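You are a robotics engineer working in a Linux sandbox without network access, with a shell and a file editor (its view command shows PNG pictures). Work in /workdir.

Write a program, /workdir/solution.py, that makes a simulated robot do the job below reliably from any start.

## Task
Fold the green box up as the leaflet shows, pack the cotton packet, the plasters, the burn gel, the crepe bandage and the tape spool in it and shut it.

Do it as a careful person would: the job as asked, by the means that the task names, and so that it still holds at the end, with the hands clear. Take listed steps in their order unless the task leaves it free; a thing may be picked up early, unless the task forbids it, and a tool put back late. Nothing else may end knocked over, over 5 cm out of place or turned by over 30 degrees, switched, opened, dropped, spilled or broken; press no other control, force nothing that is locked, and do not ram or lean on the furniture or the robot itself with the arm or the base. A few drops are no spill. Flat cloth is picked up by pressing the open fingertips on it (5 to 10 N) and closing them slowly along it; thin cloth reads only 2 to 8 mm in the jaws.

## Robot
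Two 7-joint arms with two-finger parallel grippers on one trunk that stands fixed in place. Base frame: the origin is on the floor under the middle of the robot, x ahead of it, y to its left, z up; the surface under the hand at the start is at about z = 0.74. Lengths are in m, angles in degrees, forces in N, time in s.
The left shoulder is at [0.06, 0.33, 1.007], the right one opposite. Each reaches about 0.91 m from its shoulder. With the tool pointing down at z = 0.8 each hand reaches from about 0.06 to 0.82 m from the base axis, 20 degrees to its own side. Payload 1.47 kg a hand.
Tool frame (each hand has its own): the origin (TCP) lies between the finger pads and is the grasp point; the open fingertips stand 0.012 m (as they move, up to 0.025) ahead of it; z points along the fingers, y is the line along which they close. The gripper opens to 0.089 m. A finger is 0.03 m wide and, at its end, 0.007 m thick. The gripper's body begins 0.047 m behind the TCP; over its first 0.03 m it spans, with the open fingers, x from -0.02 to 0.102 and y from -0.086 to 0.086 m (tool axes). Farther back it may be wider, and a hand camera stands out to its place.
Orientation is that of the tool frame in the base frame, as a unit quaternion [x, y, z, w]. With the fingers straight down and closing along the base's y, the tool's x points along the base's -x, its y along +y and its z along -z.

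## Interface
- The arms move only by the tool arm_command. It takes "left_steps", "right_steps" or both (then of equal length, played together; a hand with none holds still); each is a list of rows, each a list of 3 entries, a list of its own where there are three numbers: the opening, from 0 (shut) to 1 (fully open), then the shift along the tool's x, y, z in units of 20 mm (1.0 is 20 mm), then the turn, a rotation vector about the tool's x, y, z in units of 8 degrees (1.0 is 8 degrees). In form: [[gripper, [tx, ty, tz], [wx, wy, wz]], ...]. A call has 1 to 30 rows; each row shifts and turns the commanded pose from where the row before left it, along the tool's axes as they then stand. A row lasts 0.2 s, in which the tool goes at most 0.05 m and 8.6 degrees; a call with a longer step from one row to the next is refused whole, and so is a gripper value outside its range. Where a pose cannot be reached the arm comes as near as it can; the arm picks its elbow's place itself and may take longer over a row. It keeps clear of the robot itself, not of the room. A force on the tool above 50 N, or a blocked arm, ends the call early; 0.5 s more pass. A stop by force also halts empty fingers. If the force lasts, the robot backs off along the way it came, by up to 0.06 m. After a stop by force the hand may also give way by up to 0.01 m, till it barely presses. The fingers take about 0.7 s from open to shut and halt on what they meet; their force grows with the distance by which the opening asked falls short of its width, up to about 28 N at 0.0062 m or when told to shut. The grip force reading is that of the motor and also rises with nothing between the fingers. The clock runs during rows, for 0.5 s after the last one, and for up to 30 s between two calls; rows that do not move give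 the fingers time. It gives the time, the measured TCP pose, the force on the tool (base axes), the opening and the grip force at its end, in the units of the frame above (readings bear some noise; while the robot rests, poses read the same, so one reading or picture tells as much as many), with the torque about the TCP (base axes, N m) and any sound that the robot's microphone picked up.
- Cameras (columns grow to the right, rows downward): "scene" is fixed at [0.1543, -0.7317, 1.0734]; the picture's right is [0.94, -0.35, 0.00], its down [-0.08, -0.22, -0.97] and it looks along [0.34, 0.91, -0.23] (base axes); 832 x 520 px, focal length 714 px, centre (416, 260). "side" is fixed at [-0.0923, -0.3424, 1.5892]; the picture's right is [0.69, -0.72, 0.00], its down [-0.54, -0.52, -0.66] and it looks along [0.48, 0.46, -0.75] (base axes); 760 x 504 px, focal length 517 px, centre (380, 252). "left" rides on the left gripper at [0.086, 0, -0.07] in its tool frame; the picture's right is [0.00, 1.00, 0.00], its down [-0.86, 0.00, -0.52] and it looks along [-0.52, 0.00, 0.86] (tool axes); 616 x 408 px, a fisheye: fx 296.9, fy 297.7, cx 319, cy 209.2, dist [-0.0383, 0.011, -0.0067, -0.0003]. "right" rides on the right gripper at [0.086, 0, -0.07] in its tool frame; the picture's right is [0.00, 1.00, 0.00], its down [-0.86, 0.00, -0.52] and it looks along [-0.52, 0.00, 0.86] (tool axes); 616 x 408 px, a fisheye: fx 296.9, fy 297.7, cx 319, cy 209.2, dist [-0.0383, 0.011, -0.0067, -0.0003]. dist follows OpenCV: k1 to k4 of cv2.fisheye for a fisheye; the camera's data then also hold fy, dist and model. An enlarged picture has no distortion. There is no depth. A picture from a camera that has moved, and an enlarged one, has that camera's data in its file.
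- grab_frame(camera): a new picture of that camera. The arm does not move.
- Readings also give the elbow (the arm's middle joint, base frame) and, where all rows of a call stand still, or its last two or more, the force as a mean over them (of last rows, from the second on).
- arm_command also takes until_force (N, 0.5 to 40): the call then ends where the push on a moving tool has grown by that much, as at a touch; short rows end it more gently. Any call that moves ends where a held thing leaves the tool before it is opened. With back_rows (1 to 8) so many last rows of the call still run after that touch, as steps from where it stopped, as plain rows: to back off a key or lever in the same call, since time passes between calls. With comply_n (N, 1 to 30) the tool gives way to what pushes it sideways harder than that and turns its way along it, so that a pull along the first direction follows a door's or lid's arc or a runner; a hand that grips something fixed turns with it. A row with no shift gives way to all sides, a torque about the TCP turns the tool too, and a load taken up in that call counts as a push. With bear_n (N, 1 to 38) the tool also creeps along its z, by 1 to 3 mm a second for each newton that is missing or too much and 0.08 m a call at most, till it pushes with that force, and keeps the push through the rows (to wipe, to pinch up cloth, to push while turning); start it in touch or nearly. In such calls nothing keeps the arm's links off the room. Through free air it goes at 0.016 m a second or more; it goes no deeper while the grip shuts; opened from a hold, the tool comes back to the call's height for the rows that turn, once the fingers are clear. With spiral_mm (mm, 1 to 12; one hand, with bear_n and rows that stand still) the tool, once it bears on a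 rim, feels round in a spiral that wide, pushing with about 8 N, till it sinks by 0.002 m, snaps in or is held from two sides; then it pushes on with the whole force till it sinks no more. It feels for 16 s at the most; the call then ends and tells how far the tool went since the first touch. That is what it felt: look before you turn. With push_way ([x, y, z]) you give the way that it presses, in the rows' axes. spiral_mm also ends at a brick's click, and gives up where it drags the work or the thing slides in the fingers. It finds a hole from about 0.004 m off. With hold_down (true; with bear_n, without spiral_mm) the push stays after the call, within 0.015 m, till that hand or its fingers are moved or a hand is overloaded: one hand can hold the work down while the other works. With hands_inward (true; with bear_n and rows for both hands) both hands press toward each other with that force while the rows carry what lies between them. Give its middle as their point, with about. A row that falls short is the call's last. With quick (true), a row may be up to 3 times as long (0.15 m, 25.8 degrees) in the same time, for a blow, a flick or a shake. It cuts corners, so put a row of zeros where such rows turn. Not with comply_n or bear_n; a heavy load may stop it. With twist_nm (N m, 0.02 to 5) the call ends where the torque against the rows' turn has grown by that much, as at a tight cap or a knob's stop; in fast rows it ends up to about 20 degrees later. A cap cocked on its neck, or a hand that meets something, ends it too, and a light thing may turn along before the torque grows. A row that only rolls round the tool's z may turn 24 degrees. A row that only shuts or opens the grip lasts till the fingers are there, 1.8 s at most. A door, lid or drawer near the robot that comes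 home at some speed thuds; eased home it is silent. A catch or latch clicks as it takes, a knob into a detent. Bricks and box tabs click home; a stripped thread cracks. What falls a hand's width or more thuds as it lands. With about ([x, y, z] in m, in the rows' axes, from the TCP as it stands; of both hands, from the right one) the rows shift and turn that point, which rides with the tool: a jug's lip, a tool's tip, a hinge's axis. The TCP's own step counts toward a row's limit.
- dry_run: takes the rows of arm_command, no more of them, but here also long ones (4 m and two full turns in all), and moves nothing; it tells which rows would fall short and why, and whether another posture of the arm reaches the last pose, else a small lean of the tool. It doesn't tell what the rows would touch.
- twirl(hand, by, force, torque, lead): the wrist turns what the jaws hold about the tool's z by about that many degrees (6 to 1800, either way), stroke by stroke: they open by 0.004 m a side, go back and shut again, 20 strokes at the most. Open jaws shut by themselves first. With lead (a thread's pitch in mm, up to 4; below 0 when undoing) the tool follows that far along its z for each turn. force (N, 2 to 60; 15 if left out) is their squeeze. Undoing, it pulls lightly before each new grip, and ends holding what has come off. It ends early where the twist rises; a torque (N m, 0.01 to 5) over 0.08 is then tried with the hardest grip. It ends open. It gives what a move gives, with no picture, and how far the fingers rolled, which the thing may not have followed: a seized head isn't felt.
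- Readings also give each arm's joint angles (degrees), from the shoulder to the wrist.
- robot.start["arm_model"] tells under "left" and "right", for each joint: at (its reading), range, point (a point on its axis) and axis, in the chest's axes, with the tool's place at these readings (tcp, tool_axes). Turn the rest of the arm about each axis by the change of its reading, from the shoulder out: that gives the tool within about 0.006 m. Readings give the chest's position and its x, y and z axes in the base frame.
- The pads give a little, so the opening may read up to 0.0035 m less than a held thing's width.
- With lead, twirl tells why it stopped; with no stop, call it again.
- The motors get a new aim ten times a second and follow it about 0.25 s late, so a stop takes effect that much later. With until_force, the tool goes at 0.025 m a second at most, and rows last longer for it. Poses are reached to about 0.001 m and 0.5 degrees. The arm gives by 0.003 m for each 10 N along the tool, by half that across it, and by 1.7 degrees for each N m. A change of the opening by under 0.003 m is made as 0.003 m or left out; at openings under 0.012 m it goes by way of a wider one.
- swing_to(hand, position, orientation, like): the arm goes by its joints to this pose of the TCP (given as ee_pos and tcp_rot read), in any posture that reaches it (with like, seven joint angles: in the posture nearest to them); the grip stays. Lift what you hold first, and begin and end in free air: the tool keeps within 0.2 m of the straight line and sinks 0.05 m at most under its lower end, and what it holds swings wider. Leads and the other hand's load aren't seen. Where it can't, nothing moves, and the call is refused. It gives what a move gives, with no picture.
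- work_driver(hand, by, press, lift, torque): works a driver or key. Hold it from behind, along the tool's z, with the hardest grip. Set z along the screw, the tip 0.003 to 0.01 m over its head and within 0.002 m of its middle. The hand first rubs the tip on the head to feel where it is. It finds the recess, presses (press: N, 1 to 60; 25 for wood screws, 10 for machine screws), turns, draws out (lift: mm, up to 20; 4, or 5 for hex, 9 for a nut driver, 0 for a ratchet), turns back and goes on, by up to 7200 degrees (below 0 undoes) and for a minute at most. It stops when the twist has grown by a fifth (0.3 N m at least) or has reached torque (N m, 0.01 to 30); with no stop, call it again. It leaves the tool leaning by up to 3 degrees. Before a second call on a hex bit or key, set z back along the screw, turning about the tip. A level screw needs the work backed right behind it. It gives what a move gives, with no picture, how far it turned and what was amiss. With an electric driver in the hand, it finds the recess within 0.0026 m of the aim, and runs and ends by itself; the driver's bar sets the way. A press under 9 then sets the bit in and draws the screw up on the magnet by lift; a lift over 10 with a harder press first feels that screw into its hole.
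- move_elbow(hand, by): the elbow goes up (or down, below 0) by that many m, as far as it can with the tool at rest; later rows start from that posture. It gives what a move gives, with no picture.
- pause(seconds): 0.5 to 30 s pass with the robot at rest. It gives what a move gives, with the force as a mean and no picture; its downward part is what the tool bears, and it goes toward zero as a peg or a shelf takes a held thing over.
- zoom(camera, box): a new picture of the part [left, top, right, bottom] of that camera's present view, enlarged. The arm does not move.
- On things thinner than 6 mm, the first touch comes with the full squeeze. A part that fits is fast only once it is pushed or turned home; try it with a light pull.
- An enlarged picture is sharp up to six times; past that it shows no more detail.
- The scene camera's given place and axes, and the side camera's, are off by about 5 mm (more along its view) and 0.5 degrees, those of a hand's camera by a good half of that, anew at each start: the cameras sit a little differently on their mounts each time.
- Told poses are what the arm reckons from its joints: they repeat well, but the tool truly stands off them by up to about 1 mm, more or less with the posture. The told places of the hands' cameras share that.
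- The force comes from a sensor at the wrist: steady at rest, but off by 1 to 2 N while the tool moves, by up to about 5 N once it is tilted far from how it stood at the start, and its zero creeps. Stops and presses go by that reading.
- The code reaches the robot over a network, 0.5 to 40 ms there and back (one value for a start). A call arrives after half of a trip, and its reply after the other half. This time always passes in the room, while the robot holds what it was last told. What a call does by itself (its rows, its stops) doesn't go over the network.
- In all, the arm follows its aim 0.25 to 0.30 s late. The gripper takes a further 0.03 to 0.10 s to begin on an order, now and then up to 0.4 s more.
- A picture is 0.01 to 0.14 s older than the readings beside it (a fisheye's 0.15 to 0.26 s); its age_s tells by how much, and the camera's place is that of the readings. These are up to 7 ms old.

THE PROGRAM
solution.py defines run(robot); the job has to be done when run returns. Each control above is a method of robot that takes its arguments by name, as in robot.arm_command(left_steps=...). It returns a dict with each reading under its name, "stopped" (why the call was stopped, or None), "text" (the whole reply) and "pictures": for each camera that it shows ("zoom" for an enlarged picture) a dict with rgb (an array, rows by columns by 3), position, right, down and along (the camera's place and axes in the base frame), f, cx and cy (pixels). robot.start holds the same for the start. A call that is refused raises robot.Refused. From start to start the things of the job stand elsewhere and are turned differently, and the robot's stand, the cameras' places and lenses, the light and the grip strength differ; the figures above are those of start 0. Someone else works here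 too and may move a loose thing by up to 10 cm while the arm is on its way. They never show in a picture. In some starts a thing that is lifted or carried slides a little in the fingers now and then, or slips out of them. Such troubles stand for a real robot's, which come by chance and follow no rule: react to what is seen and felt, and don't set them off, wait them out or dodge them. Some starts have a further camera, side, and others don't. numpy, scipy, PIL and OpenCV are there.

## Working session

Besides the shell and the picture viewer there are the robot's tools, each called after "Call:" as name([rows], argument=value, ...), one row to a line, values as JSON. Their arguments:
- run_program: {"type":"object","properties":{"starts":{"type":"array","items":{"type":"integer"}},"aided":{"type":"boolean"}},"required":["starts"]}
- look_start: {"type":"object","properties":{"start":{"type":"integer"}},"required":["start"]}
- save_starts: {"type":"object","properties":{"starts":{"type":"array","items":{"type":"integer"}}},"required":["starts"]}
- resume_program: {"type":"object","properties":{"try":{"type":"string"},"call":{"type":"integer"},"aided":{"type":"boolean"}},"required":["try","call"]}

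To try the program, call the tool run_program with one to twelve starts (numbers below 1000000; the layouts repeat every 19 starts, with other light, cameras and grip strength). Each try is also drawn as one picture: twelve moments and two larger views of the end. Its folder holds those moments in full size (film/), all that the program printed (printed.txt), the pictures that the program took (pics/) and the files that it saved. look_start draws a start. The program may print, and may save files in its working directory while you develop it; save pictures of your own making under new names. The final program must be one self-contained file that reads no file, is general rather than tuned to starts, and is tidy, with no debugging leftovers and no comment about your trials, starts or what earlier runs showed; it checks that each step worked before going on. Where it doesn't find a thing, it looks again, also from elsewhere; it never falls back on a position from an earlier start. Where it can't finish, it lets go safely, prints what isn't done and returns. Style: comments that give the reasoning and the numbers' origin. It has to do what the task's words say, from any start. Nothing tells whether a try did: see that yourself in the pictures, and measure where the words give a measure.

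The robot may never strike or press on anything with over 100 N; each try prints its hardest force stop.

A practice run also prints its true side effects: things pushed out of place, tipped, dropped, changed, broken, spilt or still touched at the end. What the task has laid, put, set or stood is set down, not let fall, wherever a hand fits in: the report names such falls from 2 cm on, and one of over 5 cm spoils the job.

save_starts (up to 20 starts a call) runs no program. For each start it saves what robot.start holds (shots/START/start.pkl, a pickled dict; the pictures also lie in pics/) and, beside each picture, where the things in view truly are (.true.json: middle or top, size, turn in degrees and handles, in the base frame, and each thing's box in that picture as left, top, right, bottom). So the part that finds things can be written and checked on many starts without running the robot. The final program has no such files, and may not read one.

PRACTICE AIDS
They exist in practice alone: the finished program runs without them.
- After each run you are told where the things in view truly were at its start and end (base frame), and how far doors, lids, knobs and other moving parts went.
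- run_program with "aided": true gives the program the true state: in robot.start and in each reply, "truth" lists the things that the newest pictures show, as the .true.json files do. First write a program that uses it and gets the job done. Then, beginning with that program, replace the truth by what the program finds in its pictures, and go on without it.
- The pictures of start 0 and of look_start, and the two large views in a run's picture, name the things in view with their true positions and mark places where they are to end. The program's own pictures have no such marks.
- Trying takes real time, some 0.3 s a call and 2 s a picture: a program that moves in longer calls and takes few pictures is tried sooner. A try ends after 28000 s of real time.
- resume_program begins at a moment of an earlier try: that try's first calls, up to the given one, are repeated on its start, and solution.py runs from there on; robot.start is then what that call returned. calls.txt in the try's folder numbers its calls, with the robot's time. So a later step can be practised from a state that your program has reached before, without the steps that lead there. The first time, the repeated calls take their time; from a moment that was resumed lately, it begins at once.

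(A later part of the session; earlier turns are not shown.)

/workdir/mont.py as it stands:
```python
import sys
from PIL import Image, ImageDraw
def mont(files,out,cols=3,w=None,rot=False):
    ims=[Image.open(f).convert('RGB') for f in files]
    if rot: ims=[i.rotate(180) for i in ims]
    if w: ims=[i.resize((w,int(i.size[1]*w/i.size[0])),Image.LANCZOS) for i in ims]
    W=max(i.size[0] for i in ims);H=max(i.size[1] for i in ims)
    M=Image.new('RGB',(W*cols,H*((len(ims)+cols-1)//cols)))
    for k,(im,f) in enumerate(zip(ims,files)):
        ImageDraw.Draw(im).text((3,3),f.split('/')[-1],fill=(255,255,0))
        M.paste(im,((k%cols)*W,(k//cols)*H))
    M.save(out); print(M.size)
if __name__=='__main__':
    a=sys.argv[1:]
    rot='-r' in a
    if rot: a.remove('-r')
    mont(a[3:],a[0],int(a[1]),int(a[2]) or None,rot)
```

```bash
cd /workdir && cat src/p4_arms.py src/p5_work.py dev/harness.py
```

```text
# ---------------------------------------------------------------------------------------------------------------
# Moving the arms

ROW_TIME, ROWS_PER_CALL = 0.2, 30
LOST_LOAD, TOUCH = "left the tool", "as was asked"  # how the robot words these two reasons for a stop


def blend(start, end, count):
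    """count poses that lead evenly from start (left out) to end."""
    return list(np.linspace(start, end, count + 1)[1:])


class Arms:
    """Turns ways, given as lists of absolute hand poses, into the robot's relative rows."""

    def __init__(self, robot):
        self.robot, self.reading = robot, robot.start
        self.aim = {hand: np.array([0, 0, 0, 0, 0, 0, min(self.width(hand), OPEN)]) for hand in HANDS}
        self.zero = {hand: np.zeros(3) for hand in HANDS}
        self.settle(HANDS)

    def width(self, hand):
        return self.reading[f"{SIDE[hand]}_grip_width"] * 1000

    def force(self, hand):
        return np.array(self.reading[f"{SIDE[hand]}_force"]) - self.zero[hand]

    def measured(self, hand):
        """The hand's pose by its readings, with the opening as asked and the yaw counted on from the aim's."""
        axes, aim = Rotation.from_quat(self.reading[f"{SIDE[hand]}_tcp_rot"]).as_matrix(), self.aim[hand]
        hinge = np.cross([0, 0, -1], axes[:, 2])
        tilt = hinge / (np.linalg.norm(hinge) + 1e-12) * np.degrees(np.arctan2(np.linalg.norm(hinge), -axes[2, 2]))
        closing = rotation(-tilt) @ axes[:, 1]
        yaw = aim[3] + (np.degrees(np.arctan2(-closing[0], closing[1])) - aim[3] + 180) % 360 - 180
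        tips = np.array(self.reading[f"{SIDE[hand]}_ee_pos"]) * 1000 + axes[:, 2] * tip_lead(aim[6])
        return np.array([*tips, yaw, *tilt[:2], aim[6]])

    def settle(self, hands):
        """For hands at rest in free air: drop what error the relative rows have gathered, and zero the force."""
        for hand in hands:
            self.aim[hand] = self.measured(hand)
            self.zero[hand] += self.force(hand)

    def pause(self, seconds):
        self.reading = self.robot.pause(seconds=seconds)

    def view(self, hand, grey=None):
        picture = self.robot.grab_frame(camera=SIDE[hand])["pictures"][SIDE[hand]]
        return View(hand, picture, {each: self.measured(each) for each in HANDS}, grey)

    @staticmethod
    def tcp(pose):
        axes = tool_axes(*pose[3:6])
        return pose[:3] - axes[:, 2] * tip_lead(pose[6]), axes

    def rows(self, hand, poses):
        rows, (place, axes) = [], self.tcp(self.aim[hand])
        for pose in poses:
            new_place, new_axes = self.tcp(pose)
            turn = Rotation.from_matrix(axes.T @ new_axes).as_rotvec(degrees=True)
            rows.append([float(np.clip(pose[6] / OPEN, 0, 1)), ((new_place - place) @ axes / 20).tolist(), (turn / 8).tolist()])
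            place, axes = new_place, new_axes
        return rows

    def move(self, ways, speed=200, turn=40, carrying=False, **options):
        """Lead the hands along their ways in step. Returns False if a touch or a lost load ended the move."""
        ways = {hand: np.vstack([self.aim[hand], way]) for hand, way in ways.items()}
        steps = {hand: [] for hand in ways}
        for leg in range(1, max(map(len, ways.values()))):
            ends = {hand: way[np.minimum([leg - 1, leg], len(way) - 1)] for hand, way in ways.items()}
            seconds = max(max(np.linalg.norm((b - a)[:3]) / speed, 1.05 * np.linalg.norm((b - a)[3:6]) / turn)
                          for a, b in ends.values())
            for hand, (a, b) in ends.items():
                steps[hand] += blend(a, b, int(seconds / ROW_TIME) + 1)
        while any(steps.values()):
            call = {hand: poses[:ROWS_PER_CALL] for hand, poses in steps.items()}
            idle = {hand: self.aim[hand] for hand in HANDS if hand not in call}
            self.reading = self.robot.arm_command(**{f"{SIDE[hand]}_steps": self.rows(hand, poses)
                                                     for hand, poses in call.items()}, **options)
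            self.aim.update({hand: poses[-1] for hand, poses in call.items()})
            stop, done = self.reading["stopped"], ROWS_PER_CALL
            short = [key for key in self.reading if "out of reach" in key]
            if stop or short:
                self.aim = {hand: self.measured(hand) for hand in HANDS}
            if short:
                raise Mishap(f"{short[0]}: {self.reading[short[0]]}")
            if stop and LOST_LOAD in stop and not carrying:
                # Card that springs off a finger counts as a lost load. The stop also eases the other hand,
                # so that takes up its hold again before the move goes on.
                done = int(re.search(r"row (\d+)", stop).group(1)) - 1
                if idle:
                    self.move(idle)
            elif stop and (LOST_LOAD in stop or TOUCH in stop):
                return False
            elif stop:
                raise Mishap(stop)
            steps = {hand: poses[done:] for hand, poses in steps.items()}
        return True

    def travel(self, goals, height):
        """Rise to height and go to above the goals, swerving outward as far as it takes to keep the hands apart."""
        def high(pose, hand, swerve=0):
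            if hand not in goals:
                return self.aim[hand]
            return np.array([pose[0], pose[1] + swerve * (0.5 if hand == LEFT else -1), max(pose[2], height), *pose[3:]])

        def way(hand, swerve):
            start, goal = self.aim[hand], goals.get(hand)
            middle = [high(start, hand, swerve), high(goal, hand, swerve)] if swerve else []
            return [high(start, hand), *middle, high(goal, hand)]

        for swerve in range(0, 201, 40):
            left, right = ([pose for a, b in zip(poses, poses[1:]) for pose in np.linspace(a, b, 12)]
                           for poses in (way(LEFT, swerve), way(RIGHT, swerve)))
            gaps = [hand_gap(*pair) for pair in zip(left, right)]
            if min(gaps) > min(20, gaps[0] - 2, gaps[-1] - 2):
                self.move({hand: way(hand, swerve) for hand in goals})
                return
        raise Mishap("the hands cannot pass each other")

    def swing(self, hand, pose):
        """Go to a pose with the elbow straight up and the wrist unflipped, where all joints have most room.

        If the robot finds no way there, the hand stays, and the rows that follow take it on from its present posture.
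        """
        place, axes = self.tcp(pose)
        bearing = np.degrees(np.arctan2(330 - hand * place[1], place[0] - 60))  # inward, from the shoulder
        with suppress(self.robot.Refused):
            self.reading = self.robot.swing_to(
                hand=SIDE[hand], position=(place / 1000).tolist(), orientation=Rotation.from_matrix(axes).as_quat().tolist(),
                like=[float(bearing), 5, 0, 115, 0, 60, float(hand * pose[3] + bearing - 180)])
            self.aim[hand] = np.array([*pose[:6], self.aim[hand][6]])
        self.settle([hand])


# ---------------------------------------------------------------------------------------------------------------
# Working in the box's frame

# Yaws as seen from a hand's own side; the wrists have most room between these two.
AHEAD = 180  # the camera points ahead and the jaws close along v
OUTWARD = 265  # the camera points away from the other hand and the jaws close along u


def pose(u, v, z, yaw, lean=(0, 0), opening=0.0, at=(0, 0, 0)):
    """A pose in the box frame. The hand's top leans toward (u, v) by lean; at is the tool point put there."""
    tilt = (-lean[1], lean[0])
    return np.array([*(np.array([u, v, z]) - tool_axes(yaw, *tilt) @ at), yaw, *tilt, opening])


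def shifted(start, u=0.0, v=0.0, z=0.0, opening=None):
    return np.array([*(start[:3] + (u, v, z)), *start[3:6], start[6] if opening is None else opening])


def watching(hand):
    """Where an idle hand is out of the way and sees the box."""
    return pose(80, hand * 200, 170, hand * AHEAD, opening=30)


class Bench:
    """Knows where the box is and how it is folded, and moves the hands relative to it."""

    def __init__(self, robot):
        self.arms = Arms(robot)
        self.state = {"x": 400.0, "y": 0.0, "yaw": 0.0, "table": TABLE, "tipped": 0,
                      **dict.fromkeys(PANELS, 0.0), **dict.fromkeys(MOUNTS, 0.0)}
        self.creases = {}  # name: (the angle at which a folded crease should rest, by how much it may differ)
        self.views = []
        self.place = None  # (x, y, yaw) where the box should be for the present step
        self.loaded = False  # whether the right hand carries a good

    def to_base(self, local):
        turn, origin = about_z(self.state["yaw"]), [self.state[key] for key in ("x", "y", "table")]
        return np.array([*(turn @ local[:3] + origin), local[3] + self.state["yaw"], *(turn[:2, :2] @ local[4:6]), local[6]])

    def to_box(self, base):
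        turn, origin = about_z(self.state["yaw"]), [self.state[key] for key in ("x", "y", "table")]
        return np.array([*((base[:3] - origin) @ turn), base[3] - self.state["yaw"], *(base[4:6] @ turn[:2, :2]), base[6]])

    def aim(self, hand):
        return self.to_box(self.arms.aim[hand])

    def here(self, hand):
        return self.to_box(self.arms.measured(hand))

    def force(self, hand):
        return self.arms.force(hand) @ about_z(self.state["yaw"])

    def move_both(self, ways, **options):
        return self.arms.move({hand: [self.to_base(p) for p in np.atleast_2d(way)] for hand, way in ways.items()}, **options)

    def move(self, hand, way, **options):
        return self.move_both({hand: way}, **options)

    def safe_height(self):
        """35 mm over the box's highest point, and over a standing wall in any case."""
        top = max(face[:, 2].max() for face in faces(self.state, np.zeros(3)).values()) - self.state["table"]
        return max(top, WALL + CARD) + 35

    def travel(self, goals):
        self.arms.travel({hand: self.to_base(goal) for hand, goal in goals.items()}, self.state["table"] + self.safe_height())

    def is_in_place(self, slack=1.0):
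        """Whether the box is where it should be. The arms' reach leaves about 20 mm and 6 degrees of play."""
        x, y, yaw = self.place
        return np.hypot(self.state["x"] - x, self.state["y"] - y) < 20 * slack and abs(self.state["yaw"] - yaw) < 6 * slack

    def approach(self, goals, anywhere=False):
        """Go to poses next to the card, with a last look from just above them: the box may have been moved."""
        for _ in range(4):
            self.travel(goals)
            self.look()
            self.arms.settle(goals)
            if not (anywhere or self.is_in_place()):
                raise Mishap("the box has been moved")
            if all(np.linalg.norm((self.aim(hand) - goal)[:2]) < 10 for hand, goal in goals.items()):
                self.move_both({hand: [shifted(goal, z=self.aim(hand)[2] - goal[2]), goal] for hand, goal in goals.items()}, speed=120)
                return
        raise Mishap("the box keeps moving")

    def hold(self, hand, contact, force):
        """Press on the card at contact, then shed the side load that would shift the box on letting go."""
        corner = 12 * abs(tool_axes(*contact[3:6])[2, 0])  # a leaning finger touches with its corner first
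        self.move(hand, shifted(contact, z=corner - 0.3 * force), speed=40)  # the arm gives 0.3 mm/N
        for _ in range(3):
            error = self.force(hand) - (0, 0, force)
            if np.abs(error).max() < 2.5:
                break
            self.move(hand, shifted(self.aim(hand), *np.clip(0.55 * error, -6, 6)))  # arm, pads and card: 0.55 mm/N
        if self.force(hand)[2] < force / 2:
            raise Mishap(f"the {SIDE[hand]} hand has no hold on the box")

    def let_go(self, hand):
        """Unload a pressing hand slowly and where it is, so that it does not flick the card, and lift it."""
        rest = np.array([*self.here(hand)[:3], *self.aim(hand)[3:]])
        self.move(hand, [*blend(self.aim(hand), rest, 4), *(shifted(rest, z=z) for z in (1, 3, 8, 25))])

    def expect(self, angles, spread=3.0):
        self.creases.update({name: (angle, spread) for name, angle in angles.items()})
        self.state.update(angles)

    def take_views(self):
        self.arms.pause(0.5)  # a fisheye picture is up to 0.26 s old
        self.views = [self.arms.view(hand) for hand in HANDS]

    def fit_views(self, guess, angles):
        """Fit from this guess and these rest angles; the result is kept if most of the outline agrees with it."""
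        creases = {name: (angles.get(name, angle), spread) for name, (angle, spread) in self.creases.items()}
        state, agreement = fit(self.views, {**guess, **{name: angle for name, (angle, _) in creases.items()}},
                               {"x": 5, "y": 5, "yaw": 2, **{name: spread for name, (_, spread) in creases.items()}})
        if agreement > 0.7:
            self.state, self.creases = state, creases
        return agreement > 0.7

    def look(self, doubts=()):
        """Measure the box anew. The doubts are other ways in which the creases last worked on may have ended."""
        for lookout in (None, *OVERVIEWS):
            if lookout:
                self.arms.travel({LEFT: lookout[LEFT]} if self.loaded else lookout, self.state["table"] + self.safe_height())
            self.take_views()
            for search in (False, True):
                guess = self.state
                for _ in range(2):
                    if doubts:
                        guess = search_angles(self.views, {**guess, **{name: self.state[name] for name in doubts[0]}}, doubts)
                    if search:
                        guess = search_place(self.views, guess, np.arange(-45, 46, 3.0))
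                    elif doubts:
                        guess = fit(self.views, guess, {"x": 5, "y": 5, "yaw": 2}, (16, 10, 6))[0]
                if self.fit_views(guess, {name: guess[name] for doubt in doubts[:1] for name in doubt}):
                    return
        raise GiveUp("the box is not to be seen as it should be")

    def find_blank(self):
        """Find the flat blank, and use it as a gauge for how the hand cameras sit on their mounts.

        A mounting error turns with the hand and the blank does not, so views at opposite yaws tell them apart.
        """
        for hand in HANDS:
            self.arms.swing(hand, OVERVIEWS[0][hand])
        for overview in OVERVIEWS * 2:
            self.arms.travel(overview, TABLE)
            self.take_views()
            views, free = self.views, {"x": 10, "y": 10, "yaw": 3, **MOUNTS}
            state, agreement = fit(views, search_place(views, self.state, np.arange(-180, 180, 4.0) - self.state["yaw"]), free)
            if agreement < 0.7:
                continue
            self.state = state
            for yaw, v in ((OUTWARD - 170, 30), (OUTWARD, 70)):
                self.travel({LEFT: pose(190, v, 110, yaw, opening=OPEN), RIGHT: pose(-20, -v - 30, 110, 20 - yaw, opening=OPEN)})
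                self.take_views()
                views = views + self.views
            self.state, agreement = fit(views, state, free)
            if agreement > 0.85:
                return
        raise GiveUp("the flat green box was not found")


def overview(x, y_left, y_right, z, yaw):
    return {hand: np.array([x, y, TABLE + z, hand * yaw, 0, 0, OPEN]) for hand, y in ((LEFT, y_left), (RIGHT, y_right))}


# Poses in the base frame from which the two cameras cover the table within the arms' common reach.
OVERVIEWS = [overview(440, 270, -10, 220, AHEAD), overview(440, 270, 30, 190, 255), overview(380, 300, -60, 300, 130)]




# ======================= development harness =======================
import json, time
LOG=open('log.txt','w'); MOVES=open('moves.txt','w'); STEPS=open('steps.txt','w'); LOOKS=open('looks.txt','w')
RESUME=None; STOP_AFTER=None; TRIES=None; SNAP=(); ERR=None; ERRN=999
def fmt(*a): return ' '.join(str(np.round(x,1).tolist()) if isinstance(x,(np.ndarray,float,np.floating)) else str(x) for x in a).replace(', ',',').replace('-0.0,','0,').replace('.0,',',').replace('.0]',']')
def log(*a): print(fmt(*a),file=LOG,flush=True); print(fmt(*a),file=MOVES,flush=True)
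_print=print
def print(*a,**k):
    _print(*a,**k)
    if 'file' not in k: log('>>',*[str(x)[:200] for x in a])
AB=lambda n:''.join(w[0] for w in n.split()).upper() if ' ' in n else n.upper()
TN=lambda n:'green box '+n.replace('wing','lid wing').replace('flap','lid flap')
def plain(x):
    if isinstance(x,dict): return {k:plain(v) for k,v in x.items()}
    if isinstance(x,(list,tuple)): return type(x)(plain(v) for v in x)
    return x.tolist() if hasattr(x,'tolist') else x
class Spy:
    def __init__(s,r): s.r=r; s.start=r.start; s.Refused=r.Refused; s.n=0; s.T={}; s.seen={}; s.job=None; s.note(r.start); s.low={}; s.moved={}
    def note(s,r):
        for t in r.get('truth',[]):
            o=s.T.get(t['name'])
            if o and 'centre' in t and 'centre' in o and (t['name'] in GOODS or t['name'] in ('goods board',)):
                d=np.subtract(t['centre'],o['centre'])*1000
                if np.abs(d).max()>12: _print(fmt('   moved',t['name'],d,t.get('tilt')),file=MOVES,flush=True)
            s.T[t['name']]=t; s.seen[t['name']]=s.n
    def __getattr__(s,name):
        def call(**k):
            r=getattr(s.r,name)(**k); s.n+=1; s.note(r); j=s.job
            if name in('arm_command','swing_to') and j:
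                old=j.arms.reading; j.arms.reading=r; out=[]
                for h in HANDS:
                    q=np.array(r[SIDE[h]+'_joint angles']); m=np.minimum(q-[-175,-116,-175,-3,-175,-95,-175],np.array([175,118,175,181,175,178,175])-q)
                    a=j.arms.aim[h]; j.arms.aim[h]=np.r_[a[:6],k[SIDE[h]+'_steps'][-1][0]*OPEN if SIDE[h]+'_steps' in k else a[6]]
                    if SIDE[h]+'_steps' in k or k.get('hand')==SIDE[h]: out+=[SIDE[h][0].upper(),j.here(h)[:3],'F',j.force(h),f"g{j.arms.width(h):.1f}/{r[SIDE[h]+'_grasp_force']}",'J'+str(q.round().astype(int).tolist())]
                    elif np.abs(j.force(h)).max()>3: out+=['other',j.force(h),'J'+str(q.round().astype(int).tolist())]
                    j.arms.aim[h]=a
                    if (m<[12,12,12,2,12,12,12]).any() and s.low.get(h)!=j.k: s.low[h]=j.k; log('JOINT',s.n,SIDE[h],q.round())
                j.arms.reading=old
                for n in PANELS:
                    t=s.T.get(TN(n),{}).get('now')
                    if t is not None and abs(t-s.moved.get(n,0))>2.5: out.append(f'{AB(n)}={t:.0f}'); s.moved[n]=t
                if j.k==10:
                    a,b,c=(s.T.get(TN(n),{}).get('now',0) for n in ('front wall','wall top','inner wall'))
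                    if a+b+c>250: out+=['tab',WALL*heading(a)*(-1,1)+WALL_TOP*heading(a+b)*(-1,1)+INNER_WALL*heading(a+b+c)*(-1,1),np.array([a,b,c]),[s.n-s.seen[TN(n)] for n in ('front wall','wall top','inner wall')]]
                t=s.T.get('green box',{})
                if 'centre' in t:
                    b=np.r_[np.array(t['centre'])*1000-(0,0,741),t['yaw']+90]
                    if np.abs(b-s.moved.get('box',0)).max()>1.5: out+=['box',b]; s.moved['box']=b
                _print(fmt(f'#{s.n}',r['clock'],*out,(r['stopped'] or '')[11:70]),file=MOVES,flush=True)
            if r.get('heard'): log('   heard',s.n,r['heard'])
            return r
        return call
_view=Arms.view
def view(s,hand,grey=None):
    v=_view(s,hand,grey); v.n=s.robot.n; v.poses={h:s.measured(h) for h in HANDS}; j=s.robot.job
    _print(repr(plain(dict(n=v.n,hand=hand,k=j.k,poses=v.poses,state=j.state,creases=j.creases,eye=v.eye,truth={n:{**t,'age':v.n-s.robot.seen[n]} for n,t in s.robot.T.items()}))),file=LOOKS,flush=True)
    return v
Arms.view=view
_fit=fit; AGREE=[0]
def fit(*a,**k):
    r=_fit(*a,**k); AGREE[0]=r[1]; return r
class Done(Exception): pass
class Dev(Packer):
    k=0
    def report(s,tag):
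        r=s.arms.robot; T=r.T; st=s.state; out=[]; fr=panel_frames(st)
        if 'green box' in T and 'centre' in T['green box']:
            E=[fr['floor'][1]-np.array(T['green box']['centre'])*1000] if r.n-r.seen['green box']<4 else []
            for n in ('back wall','front wall','left side','right side')[:1 if st['tipped'] else 4]:
                if r.n-r.seen.get(TN(n),-9)<4 and 'pivot' in T[TN(n)]: E.append(fr[n][0][:,:2]@PANELS[n][1]+fr[n][1]-np.array(T[TN(n)]['pivot'])*1000)
            if E: out+=['err',np.r_[np.mean(E,0)[:2],st['yaw']-T['green box']['yaw']-90]]
        for n in PANELS:
            t=T.get(TN(n),{}).get('now') if r.n-r.seen.get(TN(n),-9)<4 else None
            if abs(st[n]-s.la.get(n,0))>4 or (t is not None and abs(t-st[n])>4): out.append(f"{AB(n)}={st[n]:.0f}"+(f"({t:.0f})" if t is not None else '')); s.la[n]=st[n]
        log(' ',tag,r.n,np.array([st['x'],st['y'],st['yaw']]).round(),f'q{AGREE[0]:.2f}',*out)
    def look(s,*a,**k):
        try: super().look(*a,**k)
        finally: s.report('look')
        s.la['n']=s.la.get('n',0)+1
        if ERR is not None and s.la['n']<=ERRN:
            for key,e in zip(('x','y','yaw'),ERR): s.state[key]+=e
    def find_blank(s):
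        if RESUME: return
        super().find_blank(); s.report('blank'); log('  mounts',np.array([s.state[k] for k in MOUNTS]))
    def snap(s,name,cams=('scene','side'),rad=220):
        r=s.arms.robot; ims=[]
        for c in cams:
            try: p=r.start['pictures'].get(c) or r.grab_frame(camera=c)['pictures'][c]
            except r.Refused: continue
            d=s.to_base(pose(30,0,40,0))[:3]/1000-p['position']; z=d@p['along']
            x,y=p['cx']+p['f']*(d@p['right'])/z,p['cy']+p['f']*(d@p['down'])/z; q=p['f']*rad/1000/z; H,W=p['rgb'].shape[:2]
            i=r.zoom(camera=c,box=[int(b) for b in (max(x-q,0),max(y-q*.7,0),min(x+q,W),min(y+q*.7,H))])['pictures']['zoom']['rgb']
            ims.append(cv2.resize(i,(int(i.shape[1]*400/i.shape[0]),400),interpolation=cv2.INTER_AREA))
        cv2.imwrite(f's{r.n:03d}_{name}.jpg',((np.hstack(ims)[...,::-1]/255.)**0.65*255).astype(np.uint8))
    def insist(s,what,step,*a,**k):
        s.k+=1
        if RESUME and s.k<RESUME['k']: return
        if STOP_AFTER and s.k>STOP_AFTER: raise Done
        extra={n:v for n,v in vars(s).items() if n not in('arms','views','la','k','grey')}
        _print(repr(plain(dict(k=s.k,what=what,n=s.arms.robot.n,aim=s.arms.aim,zero=s.arms.zero,extra=extra))),file=STEPS,flush=True)
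        log(s.k,what,'#%d'%s.arms.robot.n,'t%.0f'%s.arms.reading['clock'])
        if TRIES: k['tries']=TRIES
        try: super().insist(what,step,*a,**k)
        except GiveUp: s.snap('fail'); raise
        if s.k in SNAP: s.snap(str(s.k))
_run=run; _Packer=Packer
def run(robot):
    global Packer
    spy=Spy(robot)
    def make(r):
        j=Dev(r); j.la={}; spy.job=j
        if RESUME:
            vars(j).update(RESUME['extra']); spy.n=RESUME['n']
            j.arms.aim={h:np.array(v) for h,v in RESUME['aim'].items()}; j.arms.zero={h:np.array(v) for h,v in RESUME['zero'].items()}
        return j
    Packer=make; t0=time.time()
    try: _run(spy)
    except Done: pass
    log('end',spy.n,'real %.0f'%(time.time()-t0))
```

```bash
cd /workdir && cat src/p6_fold.py
```

```text
# ---------------------------------------------------------------------------------------------------------------
# Folding. A crease keeps about two thirds of what it is bent beyond 11 degrees, so a wall that is to stand
# upright by itself is bent to about 160 degrees and held there for a while. The pads grip the card too well to
# slide on it, so every fingertip follows the arc of the spot that it touches.

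# Places (x, y, yaw) to which the box is brought so that both arms reach the panels that come next.
PLACE = ("x", "y", "yaw")
FOR_SIDES, FOR_FRONT, FOR_BACK, FOR_PACKING = (400, 205, -14), (435, 175, -7), (265, 195, -2), (390, 155, 0)


class Crease:
    """Poses for the pad of an open hand's outer finger, in the upright plane across a crease."""

    def __init__(self, point, bearing, yaw):
        self.point, self.out, self.yaw = np.array(point), heading(bearing), yaw
        self.outer = np.sign(tool_axes(yaw)[:2, 1] @ self.out)

    def pad(self, out, z, lean=3, opening=OPEN):
        return pose(*(self.point + self.out * out), z, self.yaw, lean * self.out, opening, (0, self.outer * opening / 2, 0))


def front_point(wall, top, distance):
    """(u, z) of the point that far beyond the front wall's upper crease, with its two creases at these angles."""
    return np.array([-HALF_DEPTH, CARD / 2]) + (WALL * heading(wall) + distance * heading(wall + top)) * (-1, 1)


def tipped_point(u, z, angle):
    """(u, z) of a point of the tray when the tray is tipped up about the back wall's crease."""
    return np.array([HALF_DEPTH, CARD / 2]) + about_z(-angle)[:2, :2] @ (u - HALF_DEPTH, z - CARD / 2)


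def far_pad(u, z, lean, opening, v=0):
    """The left hand with its jaws along u, leaning toward the robot, and the tip of its far pad at (u, z)."""
    return pose(u, v, z, 270, (-lean, 0), opening, (0, opening / 2, 0))


class Folder(Bench):
    def insist(self, what, step, *arguments, tries=6):
        """Repeat a step, which returns whether its result is right, till it is."""
        for _ in range(tries):
            try:
                if step != self.bring and not self.is_in_place():
                    self.bring(self.place)
                if step(*arguments):
                    return
                print(f"Not right yet: {what}.")
            except Mishap as mishap:
                print(f"Trouble with {what}: {mishap}")
                self.withdraw()
        raise GiveUp(f"{what} failed")

    def withdraw(self):
        """Release whatever the jaws pinch, lift both hands straight up, and set the arms' postures anew."""
        loose = {hand: shifted(self.here(hand), opening=min(self.arms.width(hand) + 12, OPEN)) for hand in HANDS}
        height = max(self.safe_height() + 50, 220)  # a swing may sink by 50 mm
        for hand, start in loose.items():
            with suppress(Mishap):
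                self.move(hand, start)
        for hand in sorted(HANDS, key=lambda each: -loose[each][2]):  # the hand that holds the card down goes last
            with suppress(Mishap):
                self.move(hand, shifted(loose[hand], z=max(height - loose[hand][2], 0)), speed=100)
        for hand in sorted(HANDS, key=lambda each: -each * loose[each][1]):
            self.arms.swing(hand, overview(440, 290, -30, height, AHEAD)[hand])

    def check(self, doubts=()):
        """Lift both hands off the card and look at what it does by itself."""
        self.travel({hand: self.aim(hand) for hand in HANDS})
        self.look(doubts)

    def bring(self, place, lower=False):
        """Move the box to a place, by its right side once that stands."""
        self.place = place
        return self.slide_box(lower) if self.state["right side"] > 80 else self.drag_blank()

    def take_along(self, hands):
        """Move the hands that have hold of the box so that the box comes to its place."""
        held, ways = {hand: self.aim(hand) for hand in hands}, {hand: [] for hand in hands}
        for between in blend([self.state[key] for key in PLACE], self.place, 4):
            self.state.update(zip(PLACE, between))
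            for hand in hands:
                ways[hand].append(self.to_base(held[hand]))
        self.arms.move(ways, speed=80, turn=15, carrying=True)

    def drag_blank(self):
        """The fingertips grip the card better than the table does, and two hands far apart can turn it as well."""
        contacts = {LEFT: pose(160, 50, CARD, OUTWARD), RIGHT: pose(-20, -120 if self.state["right side"] < 5 else -20, CARD, -AHEAD)}
        self.approach({hand: shifted(contact, z=12) for hand, contact in contacts.items()}, anywhere=True)
        for hand, contact in contacts.items():
            self.hold(hand, contact, 8)
        self.take_along(HANDS)
        for hand in HANDS:
            self.let_go(hand)
        self.check()
        return self.is_in_place(0.6)

    def slide_box(self, lower=False):
        """Slide the box to its place by its standing right side; with lower, turn a tipped tray back onto its floor."""
        def grip(angle, opening=0):
            """To keep its camera off the lid, the hand leans 15 degrees less than a tipped tray, or turns round."""
            if self.state["lid"] > 15:
                return pose(-25, -HALF_WIDTH, 32, 0, opening=opening)
            u, z = tipped_point(0, 32, angle)
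            return pose(u, -HALF_WIDTH, z, -AHEAD, (angle - 15 * self.state["tipped"], 0), opening)

        tip = self.state["back wall"] * self.state["tipped"]
        self.approach({LEFT: watching(LEFT), RIGHT: grip(tip, 32)}, anywhere=True)
        self.move(RIGHT, grip(tip))
        self.take_along([RIGHT])
        if lower and tip:
            self.move(RIGHT, [grip(a) for a in np.linspace(tip, 0, 5)[1:]], speed=60, turn=20, carrying=True)
            self.state["tipped"] = 0
            self.expect({"back wall": 39})
            self.expect({"lid": 0}, 1)
        self.move(RIGHT, shifted(self.aim(RIGHT), opening=32))
        self.check()
        return self.is_in_place(0.5)

    def lift_edge(self, hand, crease, length, angle, push):
        """Raise a flat panel by friction: a pad presses its cut edge toward the crease and rises with it.

        No fingertip gets under card that lies flat. Returns the radius at which the pad is aimed in the end.
        """
        for _ in range(4):
            radius, reached = length - 6, 0
            self.move(hand, [crease.pad(length + 8, 12), crease.pad(length + 8, -1.5), crease.pad(radius, -1.5),
                             crease.pad(radius, 3)], speed=40)
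            for step in (np.degrees(3 / length), *np.linspace(0, angle, 5)[1:]):
                pressed = self.force(hand) @ (*(crease.out * cosd(reached)), sind(reached))
                if pressed < 2 and reached > 5:
                    break
                radius, reached = max(length - 24, radius - np.clip(0.6 * (push - pressed), -2, 5)), step
                sag = np.clip(self.aim(hand)[2] - self.here(hand)[2], 0, 5)
                self.move(hand, crease.pad(radius * cosd(step), radius * sind(step) + sag), speed=40)
            if self.force(hand)[:2] @ crease.out > 2 and reached == angle:
                return radius
            self.move(hand, [crease.pad(*(length + 8) * heading(reached)), crease.pad(length + 8, 0.6 * length * sind(reached)),
                             crease.pad(length + 8, 8)], speed=100)
        raise Mishap("the card's edge slips off the pad")

    def loosen(self, hand, crease, length, angle, push):
        """Lift a panel and let it down again: its edge then stays about a fingertip's height off the table."""
        radius = self.lift_edge(hand, crease, length, angle, push)
        way = [crease.pad(*r * heading(share * angle)) for share, r in ((0.75, radius + 6), (0.5, length - 2), (0.3, length + 3))]
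        self.move(hand, [*way, crease.pad(length + 7, 8)], speed=40)

    def bend_up(self, name, hand, crease, length, contact, lift, bend, seconds):
        """Fold a panel up from the table to the angle bend, while the other hand presses at contact."""
        self.approach({hand: crease.pad(length + 8, 15), -hand: shifted(contact, z=17)})
        self.hold(-hand, contact, 27)
        if self.state[name] < 15:
            self.loosen(hand, crease, length, lift, 10)
        # From 120 degrees on, a side's ears wedge on the flat card and must be given time to yield.
        angles = [a for a in (*range(10, 120, 15), *range(120, 180, 3)) if a < bend] + [bend]
        # While the panel is still flat its edge would lock on the pad, so the tip only works inward as it rises.
        arc = [crease.pad(*(np.interp(a, [10, 45], [0.91, 0.78]) * length * heading(a) + (0, CARD / 2)),
                          np.interp(a, [0, 30], [25, 30]), np.interp(a, [50, 110], [OPEN, 30])) for a in angles]
        self.expect({name: 0.65 * (bend - 15)}, 5)
        self.move(hand, [crease.pad(length + 5, 5, 25), *arc], speed=60)
        self.arms.pause(seconds)
        self.move(hand, [crease.pad(-20, length - 8, 30, 30), crease.pad(20, length + 11, 20, 30)], speed=80)
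        self.let_go(-hand)

    def raise_side(self, hand):
        name, ears = f"{SIDE[hand]} side", [f"{SIDE[hand]} {end} ear" for end in ("front", "back")]
        contact = pose(0, -55 if hand == LEFT else 35, CARD, -hand * OUTWARD, (0, -hand * 21))
        self.bend_up(name, hand, Crease((0, hand * HALF_WIDTH), hand * 90, hand * AHEAD), SIDE_WALL, contact, 42, 163, 10)
        self.expect(dict.fromkeys(ears, -35), 5)  # bending a side so far splays its ears outward
        self.check([{name: a, **dict.fromkeys(ears, e)} for a in range(0, 121, 10) for e in (0, -35)])
        return 80 < self.state[name] < 110

    def swing_ear(self, hand, end, contact, force):
        """Sweep an ear inward with the shut fingers, 46 mm from its upright crease; end is -1 in front, 1 behind."""
        def beside(angle):
            along, behind = heading(angle) * (end, -hand), heading(angle)[::-1] * (end, hand)
            tips = np.array([end * EAR_HINGE, hand * (HALF_WIDTH + 1.2)]) + 46 * along + 16.5 * behind
            return pose(*tips, 10, hand * AHEAD, 8 * behind)  # 16.5 mm is the radius of the shut fingers

        name = f"{SIDE[hand]} {'back' if end > 0 else 'front'} ear"
        self.approach({hand: beside(-60), -hand: shifted(contact, z=17)})
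        self.hold(-hand, contact, force)
        self.move(hand, [beside(a) for a in np.linspace(-45, 168, 15)], speed=80)
        self.arms.pause(1)
        self.move(hand, [beside(a) for a in np.linspace(150, 80, 4)], speed=100)
        self.let_go(-hand)
        self.expect({name: 89}, 4)
        if end < 0:
            self.expect({f"{SIDE[hand]} side": 86}, 4)
        self.check([{name: a} for a in range(-45, 76, 15)])
        return self.state[name] > 70

    def fold_front_ear(self, hand):
        return self.swing_ear(hand, -1, pose(30, -hand * 33, CARD, -hand * OUTWARD, (5, -hand * 20)), 20)

    def fold_back_ear(self, hand):
        if hand == LEFT:
            return self.swing_ear(hand, 1, pose(160, -70, CARD, -AHEAD, (0, -15)), 27)
        return self.swing_ear(hand, 1, pose(215, 45, CARD, OUTWARD, (0, 21)), 27)

    def square_sides(self):
        """Folding the ears has pushed the sides outward, which lifts the ears into the inner wall's way."""
        def beside(v):
            return {hand: pose(0, hand * (v + 15), 30, 90 + 180 * hand, (0, 4 * hand), OPEN) for hand in HANDS}

        self.approach(beside(HALF_WIDTH + 19))
        self.move_both(beside(HALF_WIDTH), speed=30)
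        self.move_both(beside(HALF_WIDTH + 14))
        self.expect({"left side": 91, "right side": 91}, 4)
        self.check()
        return all(87 < self.state[f"{SIDE[hand]} side"] < 100 for hand in HANDS)

    FLOOR_HOLD = pose(55, -25, CARD, -90, (22, -10))  # the right hand, leaning away from the front wall
    FRONT, STRIP = Crease((-HALF_DEPTH, 0), 180, 270), WALL_TOP + INNER_WALL
    FRONT_DOUBTS = [{"front wall": a, "wall top": b} for a in range(0, 91, 10) for b in range(0, 111, 12)]

    def front_edge(self):
        return front_point(self.state["front wall"], self.state["wall top"], self.STRIP)

    def lift_front(self):
        """Curl the front strip up by its edge, so far that the edge stays a finger's length over the table."""
        length = WALL + self.STRIP

        def at_edge(wall, top, back=0):
            u, z = front_point(wall, top, self.STRIP - 2.5)
            return self.FRONT.pad(-HALF_DEPTH - u - 4 + back, z - 2)  # 4 mm deep keeps the pad pressing

        self.approach({LEFT: self.FRONT.pad(length + 7, 15), RIGHT: shifted(self.FLOOR_HOLD, z=17)})
        self.hold(RIGHT, self.FLOOR_HOLD, 27)
        self.loosen(LEFT, self.FRONT, length, 32, 10)
        self.lift_edge(LEFT, self.FRONT, length, 26, 8)
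        self.expect({"front wall": 17, "wall top": 22}, 6)
        self.move(LEFT, [at_edge(*w) for w in ((16, 42), (22, 55), (36, 52))], speed=40)
        self.arms.pause(2)
        self.move(LEFT, [at_edge(22, 40, 4), at_edge(17, 25, 18)], speed=80)
        self.let_go(RIGHT)
        self.check(self.FRONT_DOUBTS)
        return self.front_edge()[1] > 35

    def crease_front(self):
        """Push the strip near its edge: the front wall rises till it meets the ears, then the rest folds over."""
        def pushing(wall, top, back=0):
            lean, opening = np.interp(wall + top, [90, 150], [3, 15]), np.interp(wall + top, [90, 150], [OPEN, 30])
            if wall + top < 90:  # the strip still overhangs, so its edge bears on the pad
                u, z = front_point(wall, top, self.STRIP) - (0, 12)
            else:
                u, z = front_point(wall, top, self.STRIP - 12)
            return self.FRONT.pad(-HALF_DEPTH - u + back, z, lean, opening)

        wall, top = self.state["front wall"], self.state["wall top"]
        self.approach({LEFT: pushing(wall, top, 14), RIGHT: shifted(self.FLOOR_HOLD, z=17)})
        self.hold(RIGHT, self.FLOOR_HOLD, 27)
        wall, top = self.state["front wall"], self.state["wall top"] + 10  # under load the upper creases give by 10
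        self.expect({"front wall": 50, "wall top": 40}, 6)
        self.move(LEFT, [*(pushing(a, top) for a in np.linspace(wall + 5, 91, 8)),
                         *(pushing(91, b) for b in np.linspace(top, 80, 6)[1:])], speed=50, turn=20)
        self.arms.pause(4)
        self.move(LEFT, [pushing(80, 68), pushing(65, 55), pushing(50, 40, 4), pushing(50, 40, 16)], speed=80)
        self.let_go(RIGHT)
        self.check(self.FRONT_DOUBTS)
        return self.state["front wall"] > 38 and self.state["wall top"] > 28

    def roll_front(self):
        """Roll the inner wall over the ears, pinch it flat against the front wall and press its tabs home."""
        def rolling(wall, bend, radius=42):
            """The far fingertip on the inner wall, with the two upper creases bent by that much together."""
            lean = np.interp(wall + bend, [90, 146, 166, 201, 221, 243], [10, 25, 25, 14, 4, -6])
            top = np.interp(bend, [0, 77, 102, 146], [0, 67, 72, 98])  # the first crease's share
            u, z = front_point(wall, top, WALL_TOP) + about_z(-wall - bend)[:2, :2] @ (-radius, -CARD / 2)
            if wall + bend + lean < 180:  # the back of the tip touches, 7 mm nearer to the edge than its pad
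                return pose(u - 7 * cosd(wall + bend), 0, z + 7 * sind(wall + bend), 270, (-lean, 0), 64, (0, 32 + 7, 0))
            span, rise = (u + CARD / 2, z) - front_point(wall, 0, 0)  # the near finger stays just outside the front wall
            return far_pad(u, z, lean, max(span / cosd(lean), span * cosd(lean) + rise * sind(lean)) + 3)

        def at_rest():
            return self.state["front wall"], self.state["wall top"] + self.state["inner wall"]

        self.approach({LEFT: shifted(rolling(*at_rest(), 39), u=-14, z=4), RIGHT: shifted(self.FLOOR_HOLD, z=17)})
        self.hold(RIGHT, self.FLOOR_HOLD, 27)
        wall, bend = at_rest()
        raised = min(bend + 16, max(bend, 105))  # bent farther before the wall stands, its edge would meet the floor
        self.move(LEFT, [*(rolling(*w) for w in np.linspace((wall, bend, 39), (91, raised, 42), 7)),
                         *(rolling(91, b) for b in np.arange(158, raised + 4, -9.4)[::-1])], speed=40, turn=20)

        # Pinched low down, the tabs are driven over the floor to their slots; pinched higher, they jam on it.
        z = min(self.here(LEFT)[2], 18)
        for u, lean in ((-68, 6), (-71, 3), (-73, 0)):
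            self.move(LEFT, pose(u, 0, z, 270, (lean, 0)), speed=25, turn=15)
        flat = self.arms.width(LEFT) < 13  # three layers of card; a jammed wall reads 16 or more

        # The inner finger keeps the wall pressed flat while the jaws open, and drags it down into the slots.
        u, _, z = self.here(LEFT)[:3] + (0.1 * self.force(LEFT)[0], 0, 0)
        for du, dz, opening in ((-6, -4, 0), (-7.5, -6, 14), (-7.5, -9, 14), (0, -7, 26)):
            self.move(LEFT, pose(u + du, 0, z + dz, 270, opening=opening), speed=15)
        self.move(LEFT, pose(u, 0, 66, 270, opening=26))
        if flat:
            self.move(LEFT, [pose(u, 0, 66, 270), pose(u, 0, 62, 270)])
            self.move(LEFT, pose(u + 2, 0, WALL - 8, 270), speed=30)  # 11 mm under the wall's top makes about 27 N
        self.let_go(LEFT)
        self.let_go(RIGHT)
        self.expect({"front wall": 90, "wall top": 92, "inner wall": 87})
        self.expect({"left side": 91, "right side": 91}, 1)
        self.check([{"front wall": 51, "wall top": a, "inner wall": b} for a, b in ((40, 0), (45, 15), (55, 35), (55, 60))])
        return flat and self.state["front wall"] > 82

    def tip_tray(self):
        """Fold the back crease by tipping the tray up, so that lid and wings still lie flat for their turn."""
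        def against(angle, depth):
            u, z = tipped_point(-HALF_DEPTH - CARD / 2 + depth, 33, angle)
            return pose(u, -45, z, -AHEAD, (-4, -min(15, angle / 4)), OPEN, (15, 0, 0))

        contact = pose(215, 45, CARD, OUTWARD, (0, 21))
        self.approach({LEFT: shifted(contact, z=17), RIGHT: against(0, -10)})
        self.hold(LEFT, contact, 27)
        self.move(RIGHT, against(0, 4), speed=60)
        self.move(RIGHT, [against(a, np.interp(a, [50, 89], [4, 2])) for a in np.linspace(0, 89, 10)], speed=60)
        self.arms.pause(8)
        self.move(RIGHT, [against(*w) for w in ((80, 2), (70, 1), (60, 0), (52, -2), (52, -25))], speed=60)
        self.let_go(LEFT)
        self.state["tipped"] = 1
        self.expect({"back wall": 42})
        self.check([{"back wall": a} for a in range(0, 61, 6)])
        return self.state["back wall"] > 30

    def raise_wing(self, hand):
        name = f"{SIDE[hand]} wing"
        contact = pose(215, -65 if hand == LEFT else 45, CARD, -hand * OUTWARD, (0, -hand * 21))
        self.bend_up(name, hand, Crease((215, hand * WING_HINGE), hand * 90, hand * AHEAD), WING, contact, 48, 154, 10)
        self.check([{name: a} for a in range(0, 121, 10)])
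        return 87 < self.state[name] < 105  # a wing that leans outward would land on the side wall

    def raise_flap(self):
        """Only to about 55 degrees: its spring against the inner wall is all that will keep the lid shut."""
        contact = pose(195, -38, CARD, -OUTWARD, (-5, -20))
        self.bend_up("flap", LEFT, Crease((FLAP_HINGE, 38), 0, 270), FLAP, contact, 48, 105, 1)
        self.check([{"flap": a} for a in range(0, 91, 10)])
        return self.state["flap"] > 42

    def plan(self):
        """The leaflet's steps up to where the lid goes down, each as (what, method, arguments)."""
        return [
            ("bringing the blank into reach", self.bring, FOR_SIDES),
            *((f"raising the {SIDE[hand]} side", self.raise_side, hand) for hand in HANDS),
            ("bringing the front into reach", self.bring, FOR_FRONT),
            *((f"folding in the {SIDE[hand]} front ear", self.fold_front_ear, hand) for hand in (RIGHT, LEFT)),
            ("squaring the sides", self.square_sides),
            ("lifting the front strip", self.lift_front),
            ("creasing the front wall", self.crease_front),
            ("locking the inner wall", self.roll_front),
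            ("bringing the back into reach", self.bring, FOR_BACK),
            *((f"folding in the {SIDE[hand]} back ear", self.fold_back_ear, hand) for hand in HANDS),
            ("folding the back wall", self.tip_tray),
            *((f"raising the {SIDE[hand]} wing", self.raise_wing, hand) for hand in HANDS),
            ("creasing the flap", self.raise_flap),
            ("setting the tray down", self.bring, FOR_PACKING, True),
        ]
```

```bash
cd /workdir && ls runs | tail -15; ls t; cat t/gv.py; cat last.sh; cat sm.py; cat st.sh; ls runs/093_start16 runs/098_start29; cat runs/093_start16/log.txt | tail -50
```

```text
091_start13
092_start13
093_start12
093_start16
093_start17
093_start18
093_start26
093_start29
093_start30
093_start34
094_start34
095_start34
096_start34
097_start34
098_start29
base.py
ev.py
flat.py
goods0.py
goods1.py
gv.py
rf.py
show.py
exec(open('/workdir/t/base.py').read())
from collections import defaultdict
S=defaultdict(list)
for nm in sys.argv[1:]:
    R=Run(nm); g=None
    for n,r in R.L.items():
        if r['hand']!=-1 or not 19<=r['k']<=23 or (n-1 in R.L and R.L[n-1]['hand']==1): continue
        v=R.view(n,g); g=v.grey; p=r['poses'][-1]; z=p[2]-740; name=list(GOODS)[r['k']-19]; G=GOODS[name]; t=r['truth'][name]; c=np.array(t['centre'])*1000
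        kind='hand' if p[6]<60 else 'far' if z>150 else 'box' if c[1]>60 else 'hover'
        if t['age']>3 or (kind=='far' and c[1]>60): continue
        v.rgb/={'hand':.55,'box':.75,'hover':.9,'far':1}[kind]
        sc,x,y,a=find_good(v,r['state'],G,c[2]-740-G.height/2,c[:2]+3,20 if kind=='hand' else 60)
        e=np.array([x-c[0],y-c[1],0])@tool_axes(p[3]); S[name[:6],kind].append([sc*100,*e[:2]])
        if kind=='far':
            S[name[:6],'false'].append([100*max(find_good(v,r['state'],G,9,c[:2]+d,110)[0] for d in ((170,0),(-170,0),(0,170),(0,-170))),0,0])
for k in sorted(S): a=np.array(S[k]); print(*k,len(a),f'{a[:,0].min():.0f}-{a[:,0].max():.0f}',*([a[:,1:].mean(0),a[:,1:].std(0)] if k[1]!='false' else []))
#!/bin/bash
d=$(ls -d /workdir/runs/* | tail -1); echo $d; cat $d/log.txt;  ls $d/s*.jpg >/dev/null 2>&1 && python3 /workdir/mont.py /tmp/a.png ${1:-1} ${2:-1200} $d/s*.jpg
"""sm.py run : one compact summary per start"""
import sys,glob,re,numpy as np
for d in sorted(glob.glob(f'/workdir/runs/{sys.argv[1]}*'),key=lambda d:int(d.split('start')[1])):
    L=open(d+'/log.txt').read().split('\n'); k=0; out=[]; E=[]; Q=[]
    for l in L:
        if m:=re.match(r'(\d+) \w',l): k=int(m[1])
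        if m:=re.search(r'(\d+) \[.*?\] q([\d.]+)(?: err (\[.*?\]))?',l):
            Q.append((float(m[2]),int(m[1])))
            if m[3]: e=eval(m[3]); E.append((round(float(np.hypot(*e[:2])),1),int(m[1])))
        if l.startswith('JOINT'): out.append(f'{k}:J'+l[6:].replace('left','L').replace('right','R').replace(' ',''))
        elif l.startswith('>>') and 'folded,packed' not in l: out.append(f'{k}:'+l[3:15])
        elif 'heard' in l and not (k==10 and 'click,click' in l): out.append(f'{k}:'+l.strip())
    print(d.split('_')[-1],'OK' if any('folded,packed' in l for l in L) else 'FAIL','err',np.mean([e[0] for e in E]).round(1) if E else '',max(E,default=''),'q',min(Q,default=''),L[-2],*out)
#!/bin/bash
# st.sh run step [lines]: the moves of one step
d=$(ls -d /workdir/runs/$1* | head -1); awk -v k=$2 '/^[0-9]+ /{on=($1==k)} on' $d/moves.txt | sed 's/ J\[[^]]*\]//g; s/^\(#[0-9]*\) [0-9.]* /\1 /' | cut -c1-200 | head -${3:-100}
runs/093_start16:
calls.txt
film.png
log.txt
looks.txt
moves.txt
printed.txt
s541_fail.jpg
solution.py
steps.txt

runs/098_start29:
calls.txt
film
film.png
log.txt
looks.txt
moves.txt
pics
printed.txt
s052_10.jpg
s059_55.jpg
solution.py
steps.txt
21 making room for the burn gel #401 t581
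  look 407 [392,154,-0] q1.00 err [0.3,-0.7,-0]
  stowed? cotton packet 85 [0.9,10.5,-180.4]
  stowed? plasters 104 [-0.1,-9.4,-180.8]
22 packing the burn gel #414 t599
  search 93 [298.2,-122.1,-82]
  hover 95 [298.6,-121.4,-82]
  look 429 [393,155,-0] q1.00 err [1.5,0.4,-0.4]
  held 74 [-0.5,-1.6]
  stowed? cotton packet 86 [-0.7,9.5,-180.3]
  stowed? plasters 104 [-1,-10.5,-180.6]
  stowed? burn gel 99 [0.7,-0.1,-170.4]
23 packing the crepe bandage #438 t633
  search 86 [491.7,-163.6,-190]
  hover 72 [491.9,-163.5,-190]
  look 453 [392,155,-0] q0.99 err [0.9,0.3,-0.4] LS=90
  held 66 [3.9,1.7]
  stowed? cotton packet 86 [-0.1,9.4,-180.2]
  stowed? plasters 102 [-0.2,-10.7,-180.6]
  stowed? burn gel 97 [1.4,-0.2,-170]
  stowed? crepe bandage 92 [0.9,0.8,-189.6]
24 packing the tape spool #462 t673
  search 93 [387.9,-66.2,-190]
  hover 91 [388.3,-65.8,-190]
  look 477 [394,157,-0] q0.89 err [2.6,1.7,-0.3] BW=43(38)
  held 67 [2.7,-0.2]
>> Trouble with packing the tape spool: it slipped out of the fingers
  stowed? cotton packet 85 [-1.5,8,-180.2]
  stowed? plasters 101 [-1.6,-11.9,-180.7]
  stowed? burn gel 96 [0.2,-1.6,-170.1]
  stowed? crepe bandage 92 [-0.5,-1.1,-189.7]
  search 84 [403.8,26.1,-190]
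  hover 51 [399.8,35.3,-190]
>> Trouble with packing the tape spool: it is no longer where it was
  stowed? cotton packet 85 [-1.4,8,-180.1]
  stowed? plasters 103 [-1.7,-11.9,-180.7]
  stowed? burn gel 96 [-0.1,-1.7,-169.7]
  stowed? crepe bandage 93 [-0.6,-0.8,-189.7]
  search 75 [403.8,25.9,-190]
  hover 48 [400,35.7,-190]
>> Trouble with packing the tape spool: it is no longer where it was
  stowed? cotton packet 88 [-1.5,8,-180.1]
  stowed? plasters 104 [-1.7,-12,-180.5]
  stowed? burn gel 98 [-0.1,-1.7,-170]
  stowed? crepe bandage 92 [-0.5,-1.1,-189.7]
  search 70 [403.3,26.6,-190]
  hover 51 [399.9,35.7,-190]
>> Trouble with packing the tape spool: it is no longer where it was
>> Stopped: packing the tape spool failed. Not done: packing the tape spool; checking the packed goods; shutting the lid.
end 547 real 966
```

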